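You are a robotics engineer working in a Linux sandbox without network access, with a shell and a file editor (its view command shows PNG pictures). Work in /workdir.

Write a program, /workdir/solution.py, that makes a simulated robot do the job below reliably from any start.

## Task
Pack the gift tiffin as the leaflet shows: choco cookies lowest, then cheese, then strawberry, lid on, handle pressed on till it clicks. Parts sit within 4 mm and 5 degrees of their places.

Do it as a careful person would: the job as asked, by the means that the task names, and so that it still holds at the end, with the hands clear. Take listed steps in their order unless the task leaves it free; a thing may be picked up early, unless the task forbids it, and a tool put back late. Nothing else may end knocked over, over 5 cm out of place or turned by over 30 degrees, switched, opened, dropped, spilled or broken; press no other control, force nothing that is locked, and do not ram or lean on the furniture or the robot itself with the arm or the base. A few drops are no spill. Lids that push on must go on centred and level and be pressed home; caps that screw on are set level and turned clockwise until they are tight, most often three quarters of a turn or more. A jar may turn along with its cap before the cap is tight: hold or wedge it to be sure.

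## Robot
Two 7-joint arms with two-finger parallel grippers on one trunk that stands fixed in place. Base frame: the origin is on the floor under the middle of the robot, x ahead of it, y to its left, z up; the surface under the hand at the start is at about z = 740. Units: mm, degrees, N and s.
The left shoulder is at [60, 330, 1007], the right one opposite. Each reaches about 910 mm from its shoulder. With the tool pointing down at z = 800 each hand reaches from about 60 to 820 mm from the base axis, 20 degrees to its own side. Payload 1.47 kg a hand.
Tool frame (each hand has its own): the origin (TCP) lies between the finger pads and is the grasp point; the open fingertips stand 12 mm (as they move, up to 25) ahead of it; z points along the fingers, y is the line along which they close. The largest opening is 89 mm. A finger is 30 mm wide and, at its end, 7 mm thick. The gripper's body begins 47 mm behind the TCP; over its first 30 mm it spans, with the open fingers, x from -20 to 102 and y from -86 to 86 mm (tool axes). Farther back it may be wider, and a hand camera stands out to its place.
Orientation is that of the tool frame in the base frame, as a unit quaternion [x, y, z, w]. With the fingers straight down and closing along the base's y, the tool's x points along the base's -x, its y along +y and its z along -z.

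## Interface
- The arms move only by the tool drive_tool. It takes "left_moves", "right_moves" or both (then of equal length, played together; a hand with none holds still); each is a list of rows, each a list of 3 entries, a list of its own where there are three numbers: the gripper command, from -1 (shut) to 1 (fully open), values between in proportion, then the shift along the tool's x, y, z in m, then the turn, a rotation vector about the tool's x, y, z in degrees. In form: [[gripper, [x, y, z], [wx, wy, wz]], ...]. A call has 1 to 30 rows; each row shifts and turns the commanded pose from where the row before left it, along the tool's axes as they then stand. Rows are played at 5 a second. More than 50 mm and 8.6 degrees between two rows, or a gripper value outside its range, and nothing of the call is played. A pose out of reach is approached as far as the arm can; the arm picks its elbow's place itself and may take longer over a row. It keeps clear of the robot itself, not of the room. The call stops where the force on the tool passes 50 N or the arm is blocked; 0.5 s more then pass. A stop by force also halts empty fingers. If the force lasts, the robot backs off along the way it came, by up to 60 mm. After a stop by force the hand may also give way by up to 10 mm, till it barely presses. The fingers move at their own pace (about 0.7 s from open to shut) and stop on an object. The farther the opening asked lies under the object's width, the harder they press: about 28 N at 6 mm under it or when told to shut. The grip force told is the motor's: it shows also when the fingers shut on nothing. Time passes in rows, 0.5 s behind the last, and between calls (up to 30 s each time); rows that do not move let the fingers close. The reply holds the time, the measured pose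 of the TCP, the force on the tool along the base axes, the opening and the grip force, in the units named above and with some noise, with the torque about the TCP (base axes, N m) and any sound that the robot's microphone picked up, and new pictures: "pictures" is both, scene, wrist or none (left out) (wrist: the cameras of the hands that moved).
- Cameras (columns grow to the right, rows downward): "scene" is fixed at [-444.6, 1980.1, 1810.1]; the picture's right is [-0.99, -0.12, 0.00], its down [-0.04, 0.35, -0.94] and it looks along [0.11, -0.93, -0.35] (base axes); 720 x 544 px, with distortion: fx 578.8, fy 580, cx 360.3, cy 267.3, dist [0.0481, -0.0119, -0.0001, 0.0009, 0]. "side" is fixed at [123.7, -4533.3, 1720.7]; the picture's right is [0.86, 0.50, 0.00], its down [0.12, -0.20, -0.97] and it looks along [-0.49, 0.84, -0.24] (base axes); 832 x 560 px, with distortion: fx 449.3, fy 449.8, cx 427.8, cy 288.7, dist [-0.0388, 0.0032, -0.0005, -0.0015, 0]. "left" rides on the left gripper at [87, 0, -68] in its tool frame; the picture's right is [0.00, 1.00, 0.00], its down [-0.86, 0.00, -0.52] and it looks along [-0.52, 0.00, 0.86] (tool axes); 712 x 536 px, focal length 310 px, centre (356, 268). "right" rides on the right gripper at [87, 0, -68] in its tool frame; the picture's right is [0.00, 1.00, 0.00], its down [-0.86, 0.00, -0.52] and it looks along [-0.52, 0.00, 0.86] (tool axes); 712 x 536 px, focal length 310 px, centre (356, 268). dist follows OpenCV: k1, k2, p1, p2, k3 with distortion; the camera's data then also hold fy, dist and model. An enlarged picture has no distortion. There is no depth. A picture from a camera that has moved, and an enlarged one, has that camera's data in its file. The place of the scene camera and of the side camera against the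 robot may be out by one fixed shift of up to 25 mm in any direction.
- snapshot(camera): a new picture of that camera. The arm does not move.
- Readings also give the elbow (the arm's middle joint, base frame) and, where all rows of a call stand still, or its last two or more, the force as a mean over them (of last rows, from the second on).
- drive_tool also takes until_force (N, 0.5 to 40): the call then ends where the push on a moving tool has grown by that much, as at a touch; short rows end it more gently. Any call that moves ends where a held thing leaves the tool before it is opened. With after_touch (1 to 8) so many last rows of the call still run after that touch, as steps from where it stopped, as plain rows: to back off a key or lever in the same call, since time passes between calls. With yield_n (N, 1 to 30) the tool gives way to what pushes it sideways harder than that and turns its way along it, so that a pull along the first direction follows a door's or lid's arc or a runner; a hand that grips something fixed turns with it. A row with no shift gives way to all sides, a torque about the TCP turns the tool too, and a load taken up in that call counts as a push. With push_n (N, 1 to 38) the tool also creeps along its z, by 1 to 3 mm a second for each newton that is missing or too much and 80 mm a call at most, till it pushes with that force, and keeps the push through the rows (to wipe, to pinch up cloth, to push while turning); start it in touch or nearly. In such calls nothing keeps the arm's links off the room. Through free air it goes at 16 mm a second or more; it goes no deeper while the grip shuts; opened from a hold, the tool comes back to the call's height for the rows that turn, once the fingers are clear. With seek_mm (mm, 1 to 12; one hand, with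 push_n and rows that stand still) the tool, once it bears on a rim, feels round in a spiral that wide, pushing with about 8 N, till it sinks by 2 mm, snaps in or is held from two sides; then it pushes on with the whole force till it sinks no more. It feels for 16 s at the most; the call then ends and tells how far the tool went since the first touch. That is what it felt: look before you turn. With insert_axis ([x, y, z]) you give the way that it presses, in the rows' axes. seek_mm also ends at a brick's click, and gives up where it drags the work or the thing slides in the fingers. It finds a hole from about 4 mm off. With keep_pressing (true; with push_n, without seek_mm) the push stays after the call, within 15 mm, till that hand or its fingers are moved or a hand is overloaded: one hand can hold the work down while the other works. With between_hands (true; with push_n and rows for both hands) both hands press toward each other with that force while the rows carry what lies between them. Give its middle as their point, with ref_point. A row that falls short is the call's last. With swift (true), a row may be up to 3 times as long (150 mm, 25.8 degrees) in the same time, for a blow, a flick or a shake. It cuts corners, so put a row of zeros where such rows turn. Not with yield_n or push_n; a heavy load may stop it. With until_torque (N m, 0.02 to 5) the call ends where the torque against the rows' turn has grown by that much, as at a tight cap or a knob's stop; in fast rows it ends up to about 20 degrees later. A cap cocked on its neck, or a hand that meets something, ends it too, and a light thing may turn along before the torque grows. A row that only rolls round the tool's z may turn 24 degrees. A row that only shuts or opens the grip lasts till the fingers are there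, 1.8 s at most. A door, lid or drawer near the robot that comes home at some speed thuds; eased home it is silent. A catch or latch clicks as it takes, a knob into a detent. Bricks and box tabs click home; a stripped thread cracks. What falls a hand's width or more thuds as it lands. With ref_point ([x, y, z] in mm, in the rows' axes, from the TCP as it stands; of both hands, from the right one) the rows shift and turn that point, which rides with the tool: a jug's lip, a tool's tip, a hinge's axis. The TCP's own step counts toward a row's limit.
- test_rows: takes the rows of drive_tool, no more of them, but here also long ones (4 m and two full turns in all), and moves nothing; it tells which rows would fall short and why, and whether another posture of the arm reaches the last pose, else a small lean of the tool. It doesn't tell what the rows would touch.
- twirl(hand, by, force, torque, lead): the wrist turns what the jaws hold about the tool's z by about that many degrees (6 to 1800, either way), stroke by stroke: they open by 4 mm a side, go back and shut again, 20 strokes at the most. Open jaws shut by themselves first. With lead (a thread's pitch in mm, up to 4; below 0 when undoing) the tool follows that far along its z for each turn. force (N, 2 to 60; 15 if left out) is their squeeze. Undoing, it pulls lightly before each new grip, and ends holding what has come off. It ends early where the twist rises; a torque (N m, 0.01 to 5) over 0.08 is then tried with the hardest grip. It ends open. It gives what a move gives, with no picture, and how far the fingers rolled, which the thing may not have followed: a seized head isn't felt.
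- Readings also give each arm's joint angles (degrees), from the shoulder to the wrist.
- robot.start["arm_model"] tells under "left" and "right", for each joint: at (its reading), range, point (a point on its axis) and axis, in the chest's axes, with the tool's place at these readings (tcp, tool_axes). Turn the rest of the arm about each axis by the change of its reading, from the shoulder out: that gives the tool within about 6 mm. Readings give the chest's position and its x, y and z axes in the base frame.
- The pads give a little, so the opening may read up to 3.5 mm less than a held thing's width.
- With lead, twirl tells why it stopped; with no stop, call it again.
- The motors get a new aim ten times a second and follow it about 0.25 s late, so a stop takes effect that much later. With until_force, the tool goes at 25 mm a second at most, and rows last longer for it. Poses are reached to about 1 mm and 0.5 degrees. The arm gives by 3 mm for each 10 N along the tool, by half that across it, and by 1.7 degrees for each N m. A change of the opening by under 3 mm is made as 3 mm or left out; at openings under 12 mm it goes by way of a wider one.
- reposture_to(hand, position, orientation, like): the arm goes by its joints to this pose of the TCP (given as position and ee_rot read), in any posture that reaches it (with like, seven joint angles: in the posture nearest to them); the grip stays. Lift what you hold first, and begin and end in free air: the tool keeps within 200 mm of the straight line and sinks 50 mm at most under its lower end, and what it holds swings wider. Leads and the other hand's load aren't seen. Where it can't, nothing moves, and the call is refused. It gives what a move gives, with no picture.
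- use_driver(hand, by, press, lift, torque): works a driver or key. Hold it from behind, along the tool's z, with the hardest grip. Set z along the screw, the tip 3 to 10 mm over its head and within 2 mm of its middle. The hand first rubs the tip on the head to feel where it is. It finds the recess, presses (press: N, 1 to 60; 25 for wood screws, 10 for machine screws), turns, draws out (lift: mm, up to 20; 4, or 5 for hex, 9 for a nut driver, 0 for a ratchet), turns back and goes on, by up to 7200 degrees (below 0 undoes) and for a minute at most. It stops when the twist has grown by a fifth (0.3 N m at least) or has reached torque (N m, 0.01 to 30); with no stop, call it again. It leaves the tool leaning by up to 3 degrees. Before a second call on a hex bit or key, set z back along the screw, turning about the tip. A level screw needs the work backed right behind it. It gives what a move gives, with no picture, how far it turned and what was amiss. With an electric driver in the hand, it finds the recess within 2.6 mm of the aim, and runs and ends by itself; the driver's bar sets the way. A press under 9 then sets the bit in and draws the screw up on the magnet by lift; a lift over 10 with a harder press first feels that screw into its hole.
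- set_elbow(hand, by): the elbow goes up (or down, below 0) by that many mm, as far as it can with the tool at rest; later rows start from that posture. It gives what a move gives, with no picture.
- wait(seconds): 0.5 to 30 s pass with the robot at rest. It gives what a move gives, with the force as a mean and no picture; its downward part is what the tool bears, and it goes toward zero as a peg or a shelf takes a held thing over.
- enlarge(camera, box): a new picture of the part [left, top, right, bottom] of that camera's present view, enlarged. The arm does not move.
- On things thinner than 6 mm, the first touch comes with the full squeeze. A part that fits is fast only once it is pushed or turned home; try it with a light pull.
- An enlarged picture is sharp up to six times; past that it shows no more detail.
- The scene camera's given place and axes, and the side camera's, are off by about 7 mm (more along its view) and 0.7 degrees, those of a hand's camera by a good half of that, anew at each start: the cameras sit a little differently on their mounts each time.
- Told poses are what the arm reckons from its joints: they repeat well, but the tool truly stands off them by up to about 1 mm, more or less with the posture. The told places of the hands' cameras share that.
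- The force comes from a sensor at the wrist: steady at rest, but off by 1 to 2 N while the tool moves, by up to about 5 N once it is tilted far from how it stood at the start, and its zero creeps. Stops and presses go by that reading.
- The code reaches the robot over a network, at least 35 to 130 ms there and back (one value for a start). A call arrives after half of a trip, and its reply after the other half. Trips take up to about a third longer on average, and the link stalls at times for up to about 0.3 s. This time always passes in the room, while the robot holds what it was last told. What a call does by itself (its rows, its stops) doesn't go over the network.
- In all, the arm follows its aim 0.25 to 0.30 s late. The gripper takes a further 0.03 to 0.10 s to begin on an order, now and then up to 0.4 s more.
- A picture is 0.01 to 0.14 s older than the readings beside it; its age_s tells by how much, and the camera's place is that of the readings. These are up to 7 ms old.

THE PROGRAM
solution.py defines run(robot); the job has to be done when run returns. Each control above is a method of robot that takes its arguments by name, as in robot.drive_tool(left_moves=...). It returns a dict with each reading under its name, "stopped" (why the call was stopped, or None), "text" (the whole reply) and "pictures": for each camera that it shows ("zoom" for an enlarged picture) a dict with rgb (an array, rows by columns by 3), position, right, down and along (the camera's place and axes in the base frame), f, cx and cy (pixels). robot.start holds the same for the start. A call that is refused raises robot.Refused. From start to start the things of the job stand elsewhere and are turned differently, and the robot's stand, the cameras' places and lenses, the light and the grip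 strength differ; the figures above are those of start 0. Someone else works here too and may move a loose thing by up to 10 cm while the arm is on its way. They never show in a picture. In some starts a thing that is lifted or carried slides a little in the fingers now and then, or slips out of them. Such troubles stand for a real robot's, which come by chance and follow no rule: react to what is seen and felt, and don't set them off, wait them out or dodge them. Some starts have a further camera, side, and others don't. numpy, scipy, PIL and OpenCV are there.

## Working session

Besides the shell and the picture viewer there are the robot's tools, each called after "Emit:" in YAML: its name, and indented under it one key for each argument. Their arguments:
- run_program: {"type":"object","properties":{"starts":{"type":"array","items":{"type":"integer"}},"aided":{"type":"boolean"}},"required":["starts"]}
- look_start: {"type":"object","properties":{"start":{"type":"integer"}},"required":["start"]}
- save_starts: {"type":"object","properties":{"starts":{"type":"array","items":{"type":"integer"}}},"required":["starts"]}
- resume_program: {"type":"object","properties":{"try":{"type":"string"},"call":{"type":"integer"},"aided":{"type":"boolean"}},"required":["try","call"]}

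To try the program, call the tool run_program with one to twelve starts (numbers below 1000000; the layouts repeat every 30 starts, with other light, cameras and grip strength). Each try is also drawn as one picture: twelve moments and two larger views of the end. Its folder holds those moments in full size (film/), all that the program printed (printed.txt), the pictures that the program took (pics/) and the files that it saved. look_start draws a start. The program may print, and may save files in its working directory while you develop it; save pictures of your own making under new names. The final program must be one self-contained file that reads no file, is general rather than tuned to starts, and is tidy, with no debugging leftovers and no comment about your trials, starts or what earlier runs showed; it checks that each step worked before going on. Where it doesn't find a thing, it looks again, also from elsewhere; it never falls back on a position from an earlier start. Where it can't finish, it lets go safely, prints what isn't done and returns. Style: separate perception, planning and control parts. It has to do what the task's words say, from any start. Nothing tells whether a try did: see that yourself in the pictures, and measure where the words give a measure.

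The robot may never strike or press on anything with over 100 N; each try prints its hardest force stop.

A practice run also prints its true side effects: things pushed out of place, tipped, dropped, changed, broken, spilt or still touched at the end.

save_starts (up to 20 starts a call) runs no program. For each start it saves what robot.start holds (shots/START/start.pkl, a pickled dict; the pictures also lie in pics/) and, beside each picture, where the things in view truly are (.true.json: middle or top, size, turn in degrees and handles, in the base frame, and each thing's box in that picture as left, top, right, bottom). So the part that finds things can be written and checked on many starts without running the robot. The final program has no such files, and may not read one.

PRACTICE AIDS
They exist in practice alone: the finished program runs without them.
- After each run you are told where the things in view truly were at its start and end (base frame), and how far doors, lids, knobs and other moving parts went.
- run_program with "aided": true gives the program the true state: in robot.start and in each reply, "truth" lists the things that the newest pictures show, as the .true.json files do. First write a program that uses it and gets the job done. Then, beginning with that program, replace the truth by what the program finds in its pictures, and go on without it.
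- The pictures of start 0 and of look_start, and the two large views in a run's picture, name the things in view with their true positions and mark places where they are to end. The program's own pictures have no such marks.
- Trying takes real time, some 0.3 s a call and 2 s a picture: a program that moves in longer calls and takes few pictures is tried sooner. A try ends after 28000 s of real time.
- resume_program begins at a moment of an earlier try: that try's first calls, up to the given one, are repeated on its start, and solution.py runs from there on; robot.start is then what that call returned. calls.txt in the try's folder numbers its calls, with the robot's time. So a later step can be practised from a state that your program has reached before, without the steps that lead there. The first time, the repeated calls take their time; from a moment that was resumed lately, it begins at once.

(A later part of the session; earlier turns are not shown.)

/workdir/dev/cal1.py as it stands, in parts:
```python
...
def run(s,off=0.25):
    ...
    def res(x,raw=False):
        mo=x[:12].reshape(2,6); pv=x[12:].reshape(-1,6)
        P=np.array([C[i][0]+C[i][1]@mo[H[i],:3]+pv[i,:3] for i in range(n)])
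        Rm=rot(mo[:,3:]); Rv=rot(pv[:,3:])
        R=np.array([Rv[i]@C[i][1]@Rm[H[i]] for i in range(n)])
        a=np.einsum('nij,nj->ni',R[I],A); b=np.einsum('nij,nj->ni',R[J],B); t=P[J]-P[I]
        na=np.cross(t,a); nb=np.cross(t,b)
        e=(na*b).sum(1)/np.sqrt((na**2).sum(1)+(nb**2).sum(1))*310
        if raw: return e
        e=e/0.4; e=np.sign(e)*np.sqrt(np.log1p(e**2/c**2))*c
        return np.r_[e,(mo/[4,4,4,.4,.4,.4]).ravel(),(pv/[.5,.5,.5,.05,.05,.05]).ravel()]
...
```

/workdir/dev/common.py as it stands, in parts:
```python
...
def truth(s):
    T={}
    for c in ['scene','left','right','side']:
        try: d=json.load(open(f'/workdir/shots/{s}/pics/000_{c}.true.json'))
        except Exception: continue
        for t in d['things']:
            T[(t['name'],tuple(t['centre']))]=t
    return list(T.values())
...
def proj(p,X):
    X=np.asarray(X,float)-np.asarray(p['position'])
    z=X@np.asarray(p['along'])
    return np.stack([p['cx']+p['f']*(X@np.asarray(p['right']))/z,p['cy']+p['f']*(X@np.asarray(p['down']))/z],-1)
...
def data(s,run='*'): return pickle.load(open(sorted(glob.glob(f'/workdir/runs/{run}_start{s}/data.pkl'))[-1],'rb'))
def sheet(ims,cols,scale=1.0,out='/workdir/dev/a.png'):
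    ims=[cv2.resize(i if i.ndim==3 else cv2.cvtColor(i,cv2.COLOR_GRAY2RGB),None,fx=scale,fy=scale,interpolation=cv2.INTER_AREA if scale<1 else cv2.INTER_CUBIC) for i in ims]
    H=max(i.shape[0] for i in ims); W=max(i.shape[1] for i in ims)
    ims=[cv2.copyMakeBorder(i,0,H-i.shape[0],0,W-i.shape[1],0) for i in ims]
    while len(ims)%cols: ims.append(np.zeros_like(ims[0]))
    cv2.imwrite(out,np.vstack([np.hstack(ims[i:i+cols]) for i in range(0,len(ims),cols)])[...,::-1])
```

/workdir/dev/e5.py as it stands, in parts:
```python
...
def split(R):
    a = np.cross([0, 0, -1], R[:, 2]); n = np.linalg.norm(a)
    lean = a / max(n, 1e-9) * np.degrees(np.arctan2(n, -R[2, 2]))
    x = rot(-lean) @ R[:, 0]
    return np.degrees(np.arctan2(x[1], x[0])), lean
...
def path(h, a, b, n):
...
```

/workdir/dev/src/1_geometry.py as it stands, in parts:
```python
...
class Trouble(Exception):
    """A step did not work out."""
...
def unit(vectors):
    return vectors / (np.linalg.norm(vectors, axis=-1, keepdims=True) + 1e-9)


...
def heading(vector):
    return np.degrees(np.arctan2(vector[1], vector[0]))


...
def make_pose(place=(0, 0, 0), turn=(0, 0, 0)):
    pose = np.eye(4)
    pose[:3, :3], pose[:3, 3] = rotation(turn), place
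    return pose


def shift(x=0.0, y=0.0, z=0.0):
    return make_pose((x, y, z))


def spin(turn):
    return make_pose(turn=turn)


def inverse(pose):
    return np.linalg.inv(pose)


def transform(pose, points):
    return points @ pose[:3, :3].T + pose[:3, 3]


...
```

View /workdir/dev/a.png

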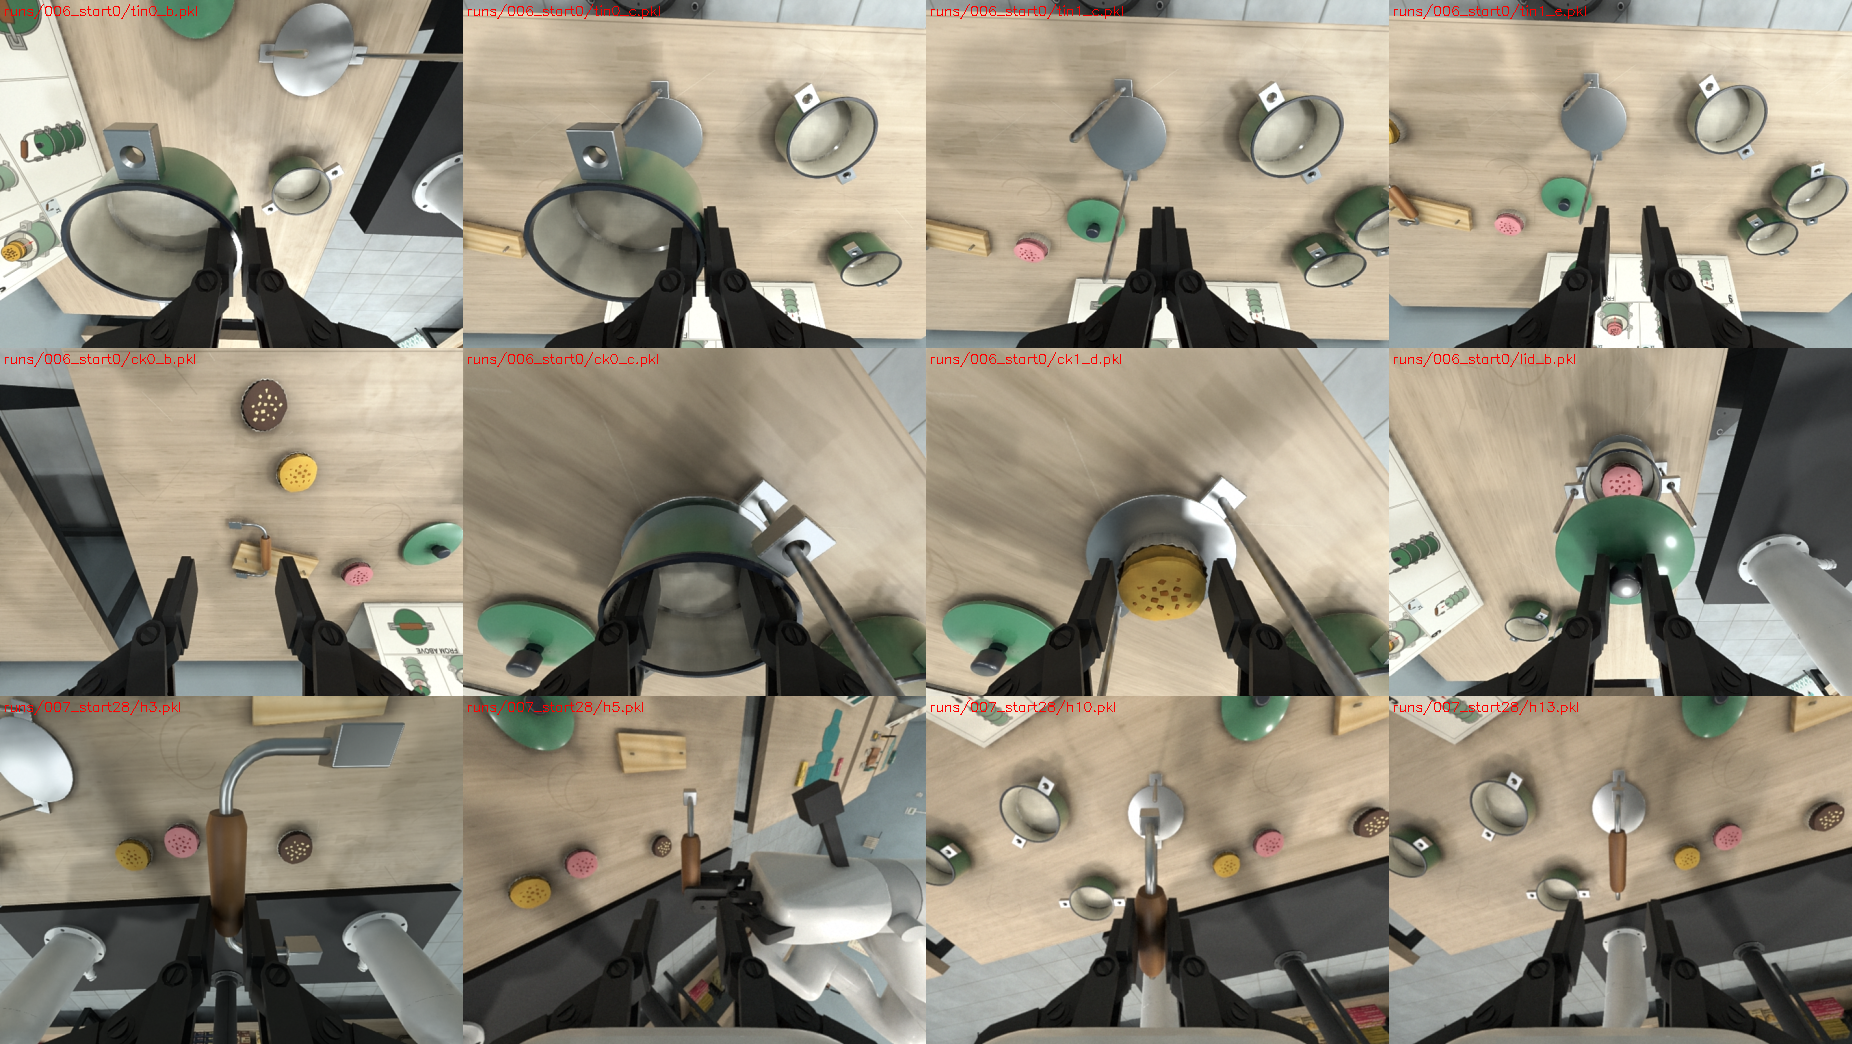

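```bash
cd /workdir/dev; cat > src/2_shapes.py <<'EOF'
# ======================================================================================
# Shapes of the parts and of the hand
# ======================================================================================
# An outline is an array with one row for each edge point. Its columns are:
PLACE = slice(0, 3)
TANGENT = slice(3, 6)
OUTWARD = slice(6, 9)     # of a square edge, to tell whether it is hidden; else zeros
BAR = slice(9, 10)        # the radius of the round bar whose side the edge is; else zero
COLOUR = slice(10, 13)    # the change across it: brightness, red over green, green over blue
ANY_COLOUR = (0, 0, 0)

TABLE = 740.0
FRAME_PLATE, ROD_TOP, ROD_OFFSET = 4.0, 161.0, 57.0
TIN_HEIGHT, TIN_FLOOR, EAR_TOP = 45.0, 6.0, 38.0
COOKIE_HEIGHT, COOKIE_WIDTH = 27.0, 53.5
LID_PLUG, LID_HEIGHT = 6.0, 33.0
HANDLE_LEG, GRIP_RADIUS, SOCKET_DEPTH = 58.0, 9.0, 14.0


def edge_rows(points, tangents, colour=ANY_COLOUR, bar=0.0, outward=(0, 0, 0)):
    rows = np.zeros((len(points), 13))
    rows[:, PLACE], rows[:, TANGENT], rows[:, BAR] = points, tangents, bar
    rows[:, OUTWARD], rows[:, COLOUR] = unit(np.array(outward)), unit(np.array(colour))
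    if bar:
        rows = np.repeat(rows, 2, axis=0)
        rows[::2, TANGENT] *= -1
    return rows


def arc(radius, centre, span=(0, 360), axes=(X, Y), face=None, step=3, **style):
    """A circle or a part of one; with face, the edge of a cylinder's end that looks that way."""
    count = max(8, int(np.radians(span[1] - span[0]) * radius / step))
    angles = np.radians(span[0] + (np.arange(count)[:, None] + 0.5) / count * (span[1] - span[0]))
    radial = np.cos(angles) * axes[0] + np.sin(angles) * axes[1]
    if face is not None:
        style['outward'] = radial + face
    return edge_rows(centre + radius * radial, np.cross(np.cross(*axes), radial), **style)


def lines(corners, step=3, **style):
    rows = []
    for a, b in itertools.pairwise(np.array(corners, float)):
        count = max(2, int(np.linalg.norm(b - a) / step))
        points = a + (np.arange(count)[:, None] + 0.5) / count * (b - a)
        rows.append(edge_rows(points, unit(b - a), **style))
    return np.vstack(rows)


def block(centre, size):
    corners = np.array(list(itertools.product((-0.5, 0.5), repeat=3)))
    return np.vstack([lines([centre + a * size, centre + b * size], outward=a + b)
                      for a, b in itertools.combinations(corners, 2) if np.abs(a - b).sum() == 1])


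def placed(pose, outline):
    turned = (outline[:, :9].reshape(-1, 3, 3) @ pose[:3, :3].T).reshape(-1, 9)
    turned[:, PLACE] += pose[:3, 3]
    return np.c_[turned, outline[:, 9:]]


def both_ends(*outlines):
    one = np.vstack(outlines)
    return np.vstack([one, placed(spin(180 * Z), one)])


def tab(start, end, z):
    return lines([(start, -10, z), (end, -10, z), (end, 10, z), (start, 10, z)], step=2)


@dataclass(eq=False)
class Shape:
    """A part is spotted by its main outline and its hue; the details tell how it is turned."""
    main: np.ndarray
    hue: tuple
    details: np.ndarray = field(default_factory=lambda: np.zeros((0, 13)))
    main_yaws: range = range(1)
    detail_yaws: range = range(1)
    resting: np.ndarray = field(default_factory=lambda: np.eye(4))

    def __post_init__(self):
        self.outline = np.vstack([self.main, self.details])
        self.points = self.outline[:, PLACE]


def cookie_shape(colour, hue):
    return Shape(arc(24.8, COOKIE_HEIGHT * Z, colour=colour, step=2), hue)


EARS = both_ends(tab(50, 68, EAR_TOP), arc(5.3, (ROD_OFFSET, 0, EAR_TOP), step=2))
TIN = Shape(arc(44.5, (TIN_HEIGHT - 1.3) * Z, colour=(0.94, 0.12, 0.32), bar=1.7), (0.05, 0.15),
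            EARS, detail_yaws=range(0, 180, 9))
FRAME = Shape(arc(49.8, FRAME_PLATE * Z, colour=(-0.15, 0.6, 0.75)), (0.0, 0.06),
              both_ends(tab(51, 67, FRAME_PLATE),
                        lines([(ROD_OFFSET, 0, 15), (ROD_OFFSET, 0, ROD_TOP - 8)], 7, bar=2.5)),
              detail_yaws=range(0, 180, 6))
LID = Shape(arc(47, (LID_PLUG + 2.5) * Z, colour=(0.05, 1, -0.15)), (-0.7, 0.49),
            arc(9.8, (LID_HEIGHT - 1.5) * Z, colour=(0.3, -0.7, 0.6)))
COOKIES = {'choco': cookie_shape((0.9, -0.4, 0.05), (0.44, 0.34)),
           'cheese': cookie_shape((-0.25, -0.15, -0.96), (0.42, 1.45)),
           'strawberry': cookie_shape((-0.45, -0.77, 0.44), (0.79, 0.03))}
HANDLE = Shape(lines([(-30, 0, 0), (30, 0, 0)], colour=(0.3, -0.6, -0.7), bar=GRIP_RADIUS),
               (0.64, 0.77),
               both_ends(arc(7.3, 35 * X, axes=(Y, Z), face=X),
                         arc(18, (39, 0, -18), (0, 90), (X, Z), bar=2.4),
                         lines([(ROD_OFFSET, 0, -18), (ROD_OFFSET, 0, -35)], bar=2.4),
                         block((ROD_OFFSET, 0, 10.5 - HANDLE_LEG), (13, 13, 21))),
               range(0, 180, 10), range(0, 360, 180), make_pose(GRIP_RADIUS * Z, 90 * X))
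REST = Shape(lines([(-75, -30, 12), (75, -30, 12), (75, 30, 12), (-75, 30, 12), (-75, -30, 12)],
                   colour=(-0.85, 0, -0.5)), (0.29, 0.57), main_yaws=range(0, 180, 4))

CAMERA_IN_TOOL = make_pose((86.82, 0, -67.6), -31.144 * Y) @ spin(90 * Z)
FULL_OPENING = 89.0


def fingertip(opening):
    """How far the fingertips stand ahead of the TCP."""
    return np.interp(opening, (0, 20, 54, 70, 89), (24.5, 25, 21.5, 18, 11.5))


def finger_boxes(opening):
    """Both fingers as boxes (lowest corner, highest corner) in the tool frame."""
    gap, tip = opening / 2, fingertip(opening)
    one = np.array([[(-16, gap, tip - 40), (16, gap + 7, tip)],
                    [(-9, gap, tip - 50), (9, gap + 14, tip - 10)],
                    [(-16, gap, tip - 60), (16, gap + 16, tip - 40)],
                    [(-16, gap, tip - 68), (16, gap + 28, tip - 50)],
                    [(-20, gap, tip - 80), (20, max(gap + 42, 62), tip - 60)]])
    return np.vstack([one, np.sort(one * (1, -1, 1), axis=1)])


BODY_BOXES = np.array([[(-28, -52, -100), (28, 52, -47)], [(-40, -52, -400), (40, 52, -100)],
                       [(-58, -16, -125), (0, 16, -85)], [(0, -6, -135), (90, 6, -90)],
                       [(74, -14, -102), (114, 14, -66)]])


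EOF
cat > src/3_perception.py <<'EOF'
# ======================================================================================
# Perception
# ======================================================================================

COLOUR_AXES = np.array([[1 / 3, 1 / 3, 1 / 3], [2, -2, 0], [0, 2, -2]], np.float32)
ON_LEVEL = np.array([20, 20, 0.3, 0.1, 0.1, 20])    # leeway of a pose: shifts, then turns
ANYHOW = np.array([10, 10, 10, 15, 15, 15])


class View:
    """A picture of a hand camera. mount is the camera's true pose against its told one."""

    def __init__(self, picture, hand, opening, mount):
        self.hand, self.rgb = hand, picture['rgb']
        self.told = np.eye(4)
        self.told[:3] = np.array([picture[key] for key in ('right', 'down', 'along', 'position')]).T
        self.tool = self.told @ inverse(CAMERA_IN_TOOL)
        self.pose = self.told @ mount
        self.eye = self.pose[:3, 3]
        self.focal, self.middle = picture['f'], np.array([picture['cx'], picture['cy']]) - 0.5
        smooth = cv2.GaussianBlur(self.rgb.astype(np.float32), (0, 0), 0.7)
        self.colours = np.log(smooth + 12) @ COLOUR_AXES.T
        self.open = np.pad(np.ones(np.subtract(self.rgb.shape[:2], 6), np.uint8), 3)
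        for box in [*finger_boxes(opening), np.array([(-20, -60, -50), (24, 60, -47)])]:
            self.hide(transform(self.tool, np.array(list(itertools.product(*box.T)))))

    def project(self, points):
        local = (points - self.eye) @ self.pose[:3, :3]
        return self.middle + self.focal * local[..., :2] / np.maximum(local[..., 2:], 5)

    def hide(self, points):
        """Marks what lies behind a convex body as out of sight."""
        hull = cv2.convexHull(self.project(points).round().astype(np.int32))
        cv2.fillConvexPoly(self.open, hull, 0)
        cv2.polylines(self.open, [hull], True, 0, 6)

    def read(self, points):
        """The colours at a 2-d array of points, and whether these are in sight."""
        pixels = self.project(points).astype(np.float32)
        return (cv2.remap(self.colours, pixels, None, cv2.INTER_LINEAR, None, cv2.BORDER_REPLICATE),
                cv2.remap(self.open, pixels, None, cv2.INTER_NEAREST) > 0)

    def share_in_sight(self, points):
        return self.read(points[None])[1].mean()

    def worth(self, points):
        """How well points on the table are seen: best from close by and from straight above."""
        way = self.eye - points
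        return (300 * way[..., 2] / (way ** 2).sum(axis=-1)) ** 2


# ---- Calibration ----------------------------------------------------------------------

def meeting_depths(baselines, first, second):
    """How far along two unit rays they pass closest to each other."""
    cos = (first * second).sum(axis=1)
    a, b = (baselines * first).sum(axis=1), (baselines * second).sum(axis=1)
    return np.array([a - cos * b, cos * a - b]) / (1 - cos ** 2 + 1e-9)


def match_features(views):
    """Spots seen in two views: the two views' numbers and the two rays in camera axes."""
    sift, spots, matches = cv2.SIFT_create(1500, contrastThreshold=0.015), [], []
    for view in views:
        keys, looks = sift.detectAndCompute(cv2.cvtColor(view.rgb, cv2.COLOR_RGB2GRAY), view.open)
        pixels = cv2.KeyPoint_convert(keys) - 0.25 - view.middle
        spots.append((unit(np.c_[pixels, np.full(len(keys), view.focal)]), unit(np.sqrt(looks))))
    for i, j in itertools.combinations(range(len(views)), 2):
        likeness = spots[i][1] @ spots[j][1].T
        partner = likeness.argmax(axis=1)
        runner_up, best = np.sort(likeness, axis=1)[:, -2:].T
        first, second = spots[i][0], spots[j][0][partner]
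        a, b = first @ views[i].pose[:3, :3].T, second @ views[j].pose[:3, :3].T
        baseline = views[j].eye - views[i].eye
        depths = meeting_depths(baseline, a, b)
        good = ((likeness.argmax(axis=0)[partner] == np.arange(len(partner)))
                & (1 - best < 0.7 * (1 - runner_up))
                & (np.abs((unit(np.cross(baseline, a)) * b).sum(axis=1)) < 0.04)
                & (depths.min(axis=0) > 150) & (depths.max(axis=0) < 2000))
        matches += [(i, j, p, q) for p, q in zip(first[good], second[good])]
    if len(matches) < 100:
        raise Trouble('the hand cameras show too little to be calibrated')
    return [np.array(column) for column in zip(*matches)]


def calibrate(views):
    """The mount of each hand's camera that makes the views agree, and the spots they share."""
    i, j, first, second = match_features(views)
    hands = sorted({view.hand for view in views})
    leeway = np.array([(4, 4, 4, 0.4, 0.4, 0.4)] * len(hands)
                      + [(0.5, 0.5, 0.5, 0.05, 0.05, 0.05)] * len(views))

    def corrections(unknowns):
        return [make_pose(row[:3], row[3:]) for row in unknowns.reshape(-1, 6) * leeway]

    def rays(unknowns):
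        fixes = corrections(unknowns)
        poses = np.array([view.told @ fixes[hands.index(view.hand)] @ own
                          for view, own in zip(views, fixes[len(hands):])])
        a = np.einsum('nij,nj->ni', poses[i, :3, :3], first)
        b = np.einsum('nij,nj->ni', poses[j, :3, :3], second)
        baselines = poses[j, :3, 3] - poses[i, :3, 3]
        normal_a, normal_b = np.cross(baselines, a), np.cross(baselines, b)
        miss = (normal_a * b).sum(axis=1) / np.sqrt((normal_a ** 2 + normal_b ** 2).sum(axis=1))
        spots = poses[i, :3, 3] + a * meeting_depths(baselines, a, b)[0][:, None]
        return miss * views[0].focal, spots

    def residuals(unknowns, tolerance):
        miss = rays(unknowns)[0] / tolerance
        return np.r_[np.sign(miss) * np.sqrt(np.log1p(miss ** 2)) * tolerance / 0.4, unknowns]

    unknowns = np.zeros(leeway.size)
    for tolerance in (2.4, 0.6):
        unknowns = least_squares(residuals, unknowns, args=(tolerance,), max_nfev=15).x
    miss, spots = rays(unknowns)
    return dict(zip(hands, corrections(unknowns))), spots[np.abs(miss) < 0.8]


# ---- Fitting outlines -----------------------------------------------------------------

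@dataclass
class Fit:
    """A measured pose, with the shares of the main outline and of the details that showed."""
    pose: np.ndarray
    main: float
    details: float
    in_sight: float
    hue_error: float

    @property
    def score(self):
        return self.main + self.details

    @property
    def good(self):
        return (self.main > 0.45 and self.details > 0.3 and self.in_sight > 0.3
                and self.hue_error < 0.3)


def trace_edges(view, outline, reach):
    """Seeks the nearest strong edge within reach across each point of a placed outline."""
    sight = view.eye - outline[:, PLACE]
    across = unit(np.cross(outline[:, TANGENT], sight))
    points = outline[:, PLACE] + outline[:, BAR] * across
    grain = max(0.3, np.linalg.norm(sight, axis=1).mean() / view.focal)
    reach = max(reach, 1.5 * grain)
    steps = np.arange(-np.ceil(2 * reach / grain) - 2, np.ceil(2 * reach / grain) + 3) * grain / 2
    colours, in_sight = view.read(points[:, None] + steps[:, None] * across[:, None])
    slope = 8 * ndimage.gaussian_filter1d(colours, 1.5, axis=1, order=1)
    wanted = outline[:, COLOUR]
    strength = np.where(wanted.any(axis=1)[:, None], np.einsum('nsc,nc->ns', slope, wanted),
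                        np.linalg.norm(slope, axis=2))
    left, peak, right = strength[:, :-2], strength[:, 1:-1], strength[:, 2:]
    is_peak = (peak >= left) & (peak > right) & (peak > 0) & in_sight[:, 1:-1]
    merit = is_peak * np.sqrt(np.abs(peak)) * np.exp(-(steps[1:-1] / reach) ** 2)
    best = np.arange(len(points)), merit.argmax(axis=1)
    bend = np.maximum(2 * peak - left - right, 1e-6)
    offsets = steps[1:-1][best[1]] + np.clip(((right - left) / bend)[best], -1, 1) * grain / 4
    facing = (np.cross(across, outline[:, TANGENT]) * outline[:, OUTWARD]).sum(axis=1) > -0.65
    seen = in_sight[:, len(steps) // 2] & facing
    trust = seen * is_peak[best] * np.clip((peak[best] - 0.03) / 0.09, 0, 1)
    return points, across, offsets, trust, seen, np.full(len(points), grain)


def fit_shape(shape, views, guess, leeway=ON_LEVEL, axes=None, reach=6.0):
    """Pulls a shape from a guessed pose onto the edges in the views. leeway counts in axes."""
    axes = make_pose(guess[:3, 3]) if axes is None else axes
    held = inverse(axes) @ guess
    change, pose = np.zeros(6), guess
    for width in (reach, reach, reach / 2, 2, 1.2, 1.2):
        outline = placed(pose, shape.outline)
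        traced = zip(*(trace_edges(view, outline, width) for view in views))
        points, across, offsets, trust, seen, grain = map(np.concatenate, traced)
        levers, normals = transform(inverse(axes), points), across @ axes[:3, :3]
        effect = np.c_[normals, np.radians(np.cross(levers, normals))]
        step = np.zeros(6)
        for tolerance in (width, width / 2, width / 3):
            miss = (offsets - effect @ step) / np.maximum(tolerance, grain / 2)
            weighted = effect.T * trust / (1 + miss ** 2) ** 2 / (0.5 + grain ** 2)
            step = np.linalg.solve(weighted @ effect + np.diag(leeway ** -2.0),
                                   weighted @ offsets - change / leeway ** 2)
        change += step
        pose = axes @ make_pose(change[:3], change[3:]) @ held
    support = trust * np.exp(-((offsets - effect @ step) / (0.8 + 0.6 * grain)) ** 2)
    is_main = np.tile(np.arange(len(outline)) < len(shape.main), len(views))
    main, details = (support[part].sum() / max(seen[part].sum(), 8) for part in (is_main, ~is_main))
    inner = points - across * np.where(np.tile(outline[:, BAR], (len(views), 1)) > 0, 0, 4)
    inner -= across * np.tile(outline[:, BAR], (len(views), 1))
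    hues = np.vstack([view.read(part[None])[0][0, :, 1:]
                      for view, part in zip(views, np.split(inner, len(views)))])[seen & is_main]
    hue_error = np.linalg.norm(np.median(hues, axis=0) - shape.hue) if len(hues) else np.inf
    return Fit(pose, main, details if seen[~is_main].sum() >= 8 else main, seen[is_main].mean(),
               hue_error)


def best_fit(shape, views, guesses, **options):
    return max((fit_shape(shape, views, guess, **options) for guess in guesses),
               key=lambda fit: fit.score)


# ---- Searching ------------------------------------------------------------------------

CELL = 1.5


def edge_map(views, low, high, z):
    """Colour slopes along x and along y on a level plane, as the views see it together."""
    grid = np.stack(np.meshgrid(*(np.arange(a, b, CELL) for a, b in zip(low, high)), [z],
                                indexing='ij'), axis=-1)[:, :, 0]
    total, weights = 0, 0.02
    for view in views:
        colours, in_sight = view.read(grid)
        slopes = np.array(np.gradient(colours, axis=(0, 1)))
        size = np.sqrt((slopes ** 2).sum(axis=(0, 3)))
        weight = in_sight * view.worth(grid)
        total, weights = total + slopes * (weight / (size + 0.04))[..., None], weights + weight
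    return (total / weights[..., None]).astype(np.float32)


def spot_shape(shape, views, low, high, level, count):
    """The likeliest poses of a shape that rests at a level, with its middle in a rectangle."""
    lying = placed(shape.resting, shape.main)
    half = int((np.abs(lying[:, :2]).sum(axis=1).max() + 10) / CELL)
    slopes = edge_map(views, np.subtract(low, half * CELL), np.add(high, half * CELL),
                      level + lying[0, 2])
    scores = []
    for yaw in shape.main_yaws:
        outline = placed(spin(yaw * Z), lying)
        across = np.cross(outline[:, TANGENT], Z)
        cells = ((outline[:, PLACE] + outline[:, BAR] * across) / CELL + half).round().astype(int)
        pattern = np.zeros((2, 2 * half + 1, 2 * half + 1, 3), np.float32)
        pattern[:, cells[:, 0], cells[:, 1]] = across.T[:2, :, None] * outline[:, COLOUR]
        scores.append(sum(cv2.matchTemplate(*pair, cv2.TM_CCORR) for pair in zip(slopes, pattern)))
    score, yaws, poses = np.max(scores, axis=0), np.argmax(scores, axis=0), []
    for _ in range(count):
        cell = np.unravel_index(score.argmax(), score.shape)
        place = (*(low + CELL * np.array(cell)), level)
        poses.append(make_pose(place, shape.main_yaws[yaws[cell]] * Z) @ shape.resting)
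        cv2.circle(score, (int(cell[1]), int(cell[0])), int(30 / CELL), -1e3, -1)
    return poses


def best_views(views, points, count=3):
    merits = [view.share_in_sight(points) ** 3 * view.worth(points.mean(axis=0)) for view in views]
    return [views[k] for k in np.argsort(merits)[::-1][:count] if merits[k] >= 0.15 * max(merits)]


def find_shape(shape, views, low, high, level=TABLE, count=3):
    """Good fits of a shape within a rectangle, the best first."""
    fits = []
    for guess in spot_shape(shape, views, low, high, level, count):
        chosen = best_views(views, transform(guess, shape.points))
        middle = make_pose(guess[:3, 3])
        guesses = [middle @ spin(yaw * Z) @ inverse(middle) @ guess for yaw in shape.detail_yaws]
        rough = fit_shape(shape, chosen, guess)
        if rough.main < 0.3 or rough.hue_error > 0.3:
            continue
        if shape is HANDLE:
            guesses = [shift(z=lift) @ guess @ spin((pitch, 0, roll)) for guess in guesses
                       for lift, pitch, roll in itertools.product((0, 8), (-12, 0, 12), (-12, 0, 12))]
        fits.append(best_fit(shape, chosen, guesses, leeway=ANYHOW if shape is HANDLE else ON_LEVEL))
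    return sorted(fits, key=lambda fit: -fit.score)


EOF
cat > tp.py <<'EOF'
from common import *
import sys,time,os
for f in sorted(glob.glob('src/[123]_*.py')): exec(compile(open(f).read(),f,'exec'))
SH=dict(frame=FRAME,lid=LID,rest=REST,carrying=HANDLE,**COOKIES); SH['enamel tin']=TIN
def mounts(s):
    f=f'cache_{s}.pkl'
    if not os.path.exists(f):
        pickle.dump(calibrate([View(e['pic'],e['hand'],89,np.eye(4)) for e in data(s) if e['tag'] in('survey','start')]),open(f,'wb'))
    return pickle.load(open(f,'rb'))
def draw(view,shape,pose,im=None,col=(255,0,0)):
    im=view.rgb.copy() if im is None else im
    p,a,o,t,seen,g=trace_edges(view,placed(pose,shape.outline),1.2)
    for u,tt,ss in zip(view.project(p),t,seen):
        if ss: cv2.circle(im,tuple((u*16).astype(int)),20,col if tt>0.5 else (0,0,255),-1,cv2.LINE_AA,4)
    return im
def err(S,pose,ts):
    c=transform(pose,np.array([0,0,-24.5])) if S is HANDLE else pose[:3,3]
    t=min(ts,key=lambda t:np.linalg.norm(c[:2]-t['centre'][:2]))
    dy=(heading(pose[:3,0])-t['yaw']+90)%180-90 if S in(TIN,FRAME,HANDLE,REST) else 0
    return np.r_[c[:2]-t['centre'][:2],c[2]-(t['centre'][2] if S is HANDLE else t['foot_top_z'][0]),dy]
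if __name__=='__main__':
  for s in map(int,sys.argv[1:]):
    D=data(s); M,cloud=mounts(s)
    V=[View(e['pic'],e['hand'],89,M[e['hand']]) for e in D if e['tag']=='survey']
    T=truth(s%30)
    for n,S in SH.items():
        t=time.time(); F=find_shape(S,V,(150,-480),(850,860),count=6 if S is TIN else 3)
        print(s,n,'%.1fs'%(time.time()-t),*['\n      %s %.2f %.2f hue %.2f %s'%(err(S,f.pose,[t for t in T if n in t['name']]).round(1),f.main,f.details,f.hue_error,f.good) for f in F])
EOF
python tp.py 30 31 | awk '/^3/{printf "\n%s",$0;next}{printf " |%s",$0}' | tr -s ' '
```

```text
30 frame 1.3s | [ 1.1 -0.7 -0.4 -0.3] 0.80 0.83 hue 0.12 True
30 lid 0.8s | [ 1.6 -2. -0.2 0. ] 0.79 0.67 hue 0.06 True
30 rest 6.8s | [ 1.2 -1.1 -0. 0.5] 0.89 0.89 hue 0.08 True | [ 306.3 -229.3 0. -73.5] 0.54 0.54 hue 0.17 True | [ -5.3 -24.6 -0.1 0.5] 0.53 0.53 hue 0.06 True
30 carrying 2.8s | [ 44.3 77.9 -17. 64.2] 0.72 0.46 hue 0.31 False
30 choco 0.8s | [ 3.9 -0.4 -0. 0. ] 0.59 0.59 hue 0.08 True
30 cheese 0.8s | [ 4.2 -2.9 -0.1 0. ] 0.62 0.62 hue 0.10 True
30 strawberry 0.8s | [ 1.5 -3.3 -0.1 0. ] 0.65 0.65 hue 0.09 True
30 enamel tin 1.9s | [ 0.2 0.9 -0. -0.3] 0.93 0.63 hue 0.17 True | [ 0.6 -0.6 -0.2 -0.1] 0.79 0.72 hue 0.17 True | [ 1. 0.1 -0.2 0.7] 0.82 0.60 hue 0.19 True
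31 frame 1.4s | [-1.1 -0.5 0.2 0.2] 0.81 0.87 hue 0.01 True
31 lid 0.9s | [ 0.3 0.8 -0.3 0. ] 0.91 0.74 hue 0.07 True
31 rest 6.7s | [-0.2 1.2 0.2 0. ] 0.92 0.92 hue 0.05 True | [ -0.2 -23.6 0. 0.1] 0.53 0.53 hue 0.04 True | [-0.1 32.6 0. 0.2] 0.53 0.53 hue 0.04 True
31 carrying 3.2s | [ 1.4 0.4 2. -0.3] 0.93 0.75 hue 0.09 True | [16.5 13.6 -3.1 1.1] 0.70 0.31 hue 0.02 True
31 choco 0.8s | [-0.3 9.9 -0. 0. ] 0.51 0.51 hue 0.07 True | [ 32.8 -194.2 0. 0. ] 0.38 0.38 hue 0.08 False
31 cheese 0.7s | [ 1.3 0.5 -0. 0. ] 0.63 0.63 hue 0.04 True
31 strawberry 0.7s | [-0.4 0.4 -0.2 0. ] 0.71 0.71 hue 0.05 True
31 enamel tin 1.7s | [-0.2 -0.1 -0.1 0.2] 0.83 0.60 hue 0.11 True | [ 0. -1.2 0. 0.2] 0.74 0.61 hue 0.01 True | [-0.4 -1.4 -0. 2.2] 0.61 0.57 hue 0.02 True
```

```bash
cd /workdir/dev; python - <<'EOF'
import re
s=open('src/2_shapes.py').read()
s=s.replace('''def arc(radius, centre, span=(0, 360), axes=(X, Y), face=None, step=3, **style):
    """A circle or a part of one; with face, the edge of a cylinder's end that looks that way."""''','''def arc(radius, centre, span=(0, 360), axes=(X, Y), outward=(0, 0), step=3, **style):
    """A circle or a part of one; outward is given along its radius and along its axis."""''')
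s=s.replace('''    radial = np.cos(angles) * axes[0] + np.sin(angles) * axes[1]
    if face is not None:
        style['outward'] = radial + face
    return edge_rows(centre + radius * radial, np.cross(np.cross(*axes), radial), **style)''','''    radial, axis = np.cos(angles) * axes[0] + np.sin(angles) * axes[1], np.cross(*axes)
    return edge_rows(centre + radius * radial, np.cross(axis, radial),
                     outward=outward[0] * radial + outward[1] * axis, **style)''')
s=s.replace("face=X","outward=(1, 1)")
s=s.replace('''    return Shape(arc(24.8, COOKIE_HEIGHT * Z, colour=colour, step=2), hue)''','''    """The far half of the top cookie's edge and the near half of the paper cup's rim."""
    return Shape(arc(24.8, COOKIE_HEIGHT * Z, outward=(-1, -0.6), step=2, colour=colour), hue,
                 arc(25.8, 12 * Z, outward=(1, -0.7), step=2, colour=(0.9, -0.3, -0.2)))''')
open('src/2_shapes.py','w').write(s)
EOF
cat > tz.py <<'EOF'
from tp import *
import collections
ims=collections.defaultdict(list)
for n in sys.argv[1:]:
  S=SH.get(n)
  E=[]
  for s in range(30,42):
    D=data(s); M,cloud=mounts(s)
    for e in D:
        if n in e['tag']:
            if n=='cookie': S=COOKIES[e['tag'].split()[0]]
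            v=View(e['pic'],e['hand'],89,M[e['hand']]); c=e['pose'][0][:2]
            F=find_shape(S,[v],c-40,c+40,count=1)
            if not F: print(s,n,'none'); ims[n].append(v.rgb); continue
            f=F[0]; ts=[t for t in e['truth'] if t['name']==e['tag']]
            g=fit_shape(S,[v],f.pose,np.array([9,9,9,.1,.1,9]))
            print(s,e['tag'][:8],'%s %.2f %.2f hue %.2f %s'%(err(S,f.pose,ts).round(1),f.main,f.details,f.hue_error,f.good),err(S,g.pose,ts).round(1))
            ims[n].append(draw(v,S,f.pose))
sheet(sum([ims[n][:12//len(ims)] for n in ims],[]),4,0.65)
EOF
python tz.py cookie lid "enamel tin" frame; python tz.py carrying
```

```text
30 strawber [ 1.2 -2.1 -0.   0. ] 0.82 0.65 hue 0.16 True [ 0.2 -0.9 -4.   0. ]
31 choco co [-0.3  1.1 -0.   0. ] 0.73 0.46 hue 0.04 True [-2.  -0.7 -5.8  0. ]
32 cheese c [ 1.1 -0.8  0.   0. ] 0.78 0.81 hue 0.07 True [ 1.3 -0.5  1.2  0. ]
33 choco co [ 0.3  1.1 -0.   0. ] 0.68 0.71 hue 0.13 True [-0.2  0.2 -2.8  0. ]
34 strawber [ 0.5 -0.5 -0.   0. ] 0.84 0.81 hue 0.10 True [ 0.3 -0.  -1.6  0. ]
35 cheese c [-1.   0.1 -0.   0. ] 0.80 0.84 hue 0.02 True [-0.8  0.3 -1.   0. ]
36 cheese c [-0.3  0.2 -0.   0. ] 0.84 0.82 hue 0.10 True [ 0.1  0.5 -1.4  0. ]
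38 choco co [-0.2  0.2 -0.   0. ] 0.68 0.75 hue 0.04 True [-0.7  0.8 -2.2  0. ]
39 cheese c [-0.4 -0.5 -0.   0. ] 0.73 0.81 hue 0.13 True [-0.1  0.  -2.3  0. ]
40 cheese c [-0.6  0.1 -0.   0. ] 0.83 0.82 hue 0.03 True [-0.3  0.2 -0.9  0. ]
41 strawber [-1.4  0.6 -0.   0. ] 0.79 0.81 hue 0.08 True [-1.1  0.6 -0.8  0. ]
30 enamel l [ 0.6 -0.2 -0.3  0. ] 0.92 0.77 hue 0.11 True [ 0.2 -0.5 -1.9  0. ]
31 enamel l [-0.3  0.5 -0.2  0. ] 0.96 0.82 hue 0.07 True [-0.4  0.8 -1.3  0. ]
32 enamel l [ 1.9 -1.1 -0.   0. ] 0.99 0.83 hue 0.03 True [ 1.9 -1.1 -0.2  0. ]
33 enamel l [-0.3  0.5 -0.2  0. ] 0.98 0.82 hue 0.12 True [-0.3  0.7 -0.9  0. ]
34 enamel l [-0.  -0.2 -0.2  0. ] 0.97 0.80 hue 0.18 True [ 0.1  0.  -1.   0. ]
35 enamel l [-0.7  0.4 -0.2  0. ] 0.98 0.75 hue 0.11 True [-0.6  0.6 -0.8  0. ]
36 enamel l [ 0.1 -0.4 -0.   0. ] 0.99 0.79 hue 0.09 True [ 0.1 -0.4 -0.   0. ]
37 enamel l [-0.1 -0.7 -0.2  0. ] 0.97 0.85 hue 0.03 True [-0.2 -0.9 -1.1  0. ]
38 enamel l [-1.5  1.4 -0.2  0. ] 0.98 0.77 hue 0.06 True [-1.7  1.3 -0.8  0. ]
40 enamel l [ 0.4  0.1 -0.2  0. ] 0.96 0.82 hue 0.11 True [ 0.4  0.4 -1.3  0. ]
41 enamel l [-0.1  0.3  0.   0. ] 0.99 0.76 hue 0.08 True [-0.1  0.3  0.   0. ]
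30 enamel t [ 1.   0.4 -0.1  0.8] 0.96 0.48 hue 0.16 True [ 0.8  0.3 -0.5  0.8]
31 enamel t [-0.5 -0.   0.1  0.3] 0.93 0.69 hue 0.28 True [-0.2  0.   0.8  0.3]
32 enamel t [ 1.2 -0.   0.5  0.1] 0.86 0.71 hue 0.17 True [ 1.8 -0.3  2.2  0.2]
33 enamel tin none
34 enamel tin none
35 enamel t [ 0.1 -0.1  0.6  0.3] 0.87 0.64 hue 0.27 True [ 0.  -0.7  2.   0.3]
36 enamel tin none
37 enamel t [ 0.1 -0.8  0.3 -0.3] 0.90 0.64 hue 0.26 True [ 0.9 -0.5  2.1 -0.3]
38 enamel tin none
39 enamel t [-0.3 -1.3  0.   0.1] 0.95 0.68 hue 0.14 True [-0.2 -1.4  0.2  0.1]
40 enamel t [ 0.4 -0.6  0.1  0.9] 0.90 0.52 hue 0.19 True [ 0.5 -0.7  0.5  0.9]
41 enamel tin none
30 tiffin c [ 0.3 -0.3 -0.2 -0.5] 0.90 0.93 hue 0.14 True [ 0.3 -0.4 -1.2 -0.5]
31 tiffin c [-0.8 -0.  -0.1  0.2] 0.88 0.90 hue 0.06 True [-0.9  0.  -0.5  0.3]
32 tiffin c [ 1.2 -0.3  0.1 -0.1] 0.83 0.93 hue 0.03 True [ 1.3 -0.3  0.8  0. ]
33 tiffin c [-0.1  0.1 -0.   0. ] 0.90 0.94 hue 0.08 True [-0.1  0.1 -0.2  0. ]
34 tiffin c [ 0.3  0.3 -0.1  0. ] 0.89 0.88 hue 0.11 True [ 0.3  0.1 -0.8 -0. ]
35 tiffin c [ 0.  -0.5  0.1 -0.1] 0.86 0.94 hue 0.03 True [ 0.1 -0.4  0.6  0. ]
36 frame none
37 tiffin c [ 0.1 -1.2  0.1 -0.3] 0.93 0.94 hue 0.05 True [ 0.2 -1.1  0.5 -0.3]
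38 tiffin c [-1.9  0.2 -0.1 -0.3] 0.78 0.89 hue 0.01 True [-1.9  0.2 -0.4 -0.3]
39 tiffin c [-1.1 -0.4 -0.2  0.1] 0.75 0.88 hue 0.05 True [-1.2 -0.1 -1.5 -0.1]
40 tiffin c [-10.7   3.6  -0.2   0.5] 0.88 0.88 hue 0.06 True [-10.4   3.3  -1.7   0.5]
41 tiffin c [-0.9 -0.   0.1  0.3] 0.88 0.90 hue 0.04 True [-0.8 -0.1  0.4  0.2]
30 carrying [ 0.1 -0.8 -4.2  0. ] 0.98 0.80 hue 0.08 True [ 1.  -1.3 -2.5 -0.2]
31 carrying [ 0.3 -0.6 -2.5 -0.4] 0.89 0.77 hue 0.04 True [ 0.4 -0.5 -2.2 -0.4]
32 carrying [ 0.3 -0.6 -0.7 -0.2] 0.86 0.78 hue 0.02 True [ 0.3 -0.5 -0.7 -0.1]
33 carrying [-2.1 -1.3 -4.4  1. ] 0.88 0.75 hue 0.05 True [-1.6 -0.8 -3.7  0.3]
34 carrying [ -6.8  -0.5 -17.7   1.8] 0.90 0.50 hue 0.08 True [-2.1 -0.1 -8.5  1.9]
35 carrying [-0.9 -0.6 -2.1 -0. ] 0.90 0.83 hue 0.12 True [-0.8 -0.6 -1.9  0. ]
36 carrying [-0.3 -0.1 -2.2  0. ] 0.94 0.77 hue 0.04 True [-0.1 -0.2 -1.7  0.1]
37 carrying [-2.6 -0.1 -4.6  0.9] 0.90 0.70 hue 0.11 True [-2.5 -0.1 -4.5  0.8]
38 carrying [  1.2  -1.7 -12.1  -0.1] 0.94 0.70 hue 0.10 True [  1.2  -1.9 -11.8  -0.2]
39 carrying [-18.    0.4  -8.2   8.6] 0.70 0.44 hue 0.05 True [-17.8   0.9  -9.    8.4]
41 carrying [-1.8 -1.3 -2.7 -0.2] 0.95 0.73 hue 0.04 True [-1.2 -1.2 -1.3 -0.3]
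```

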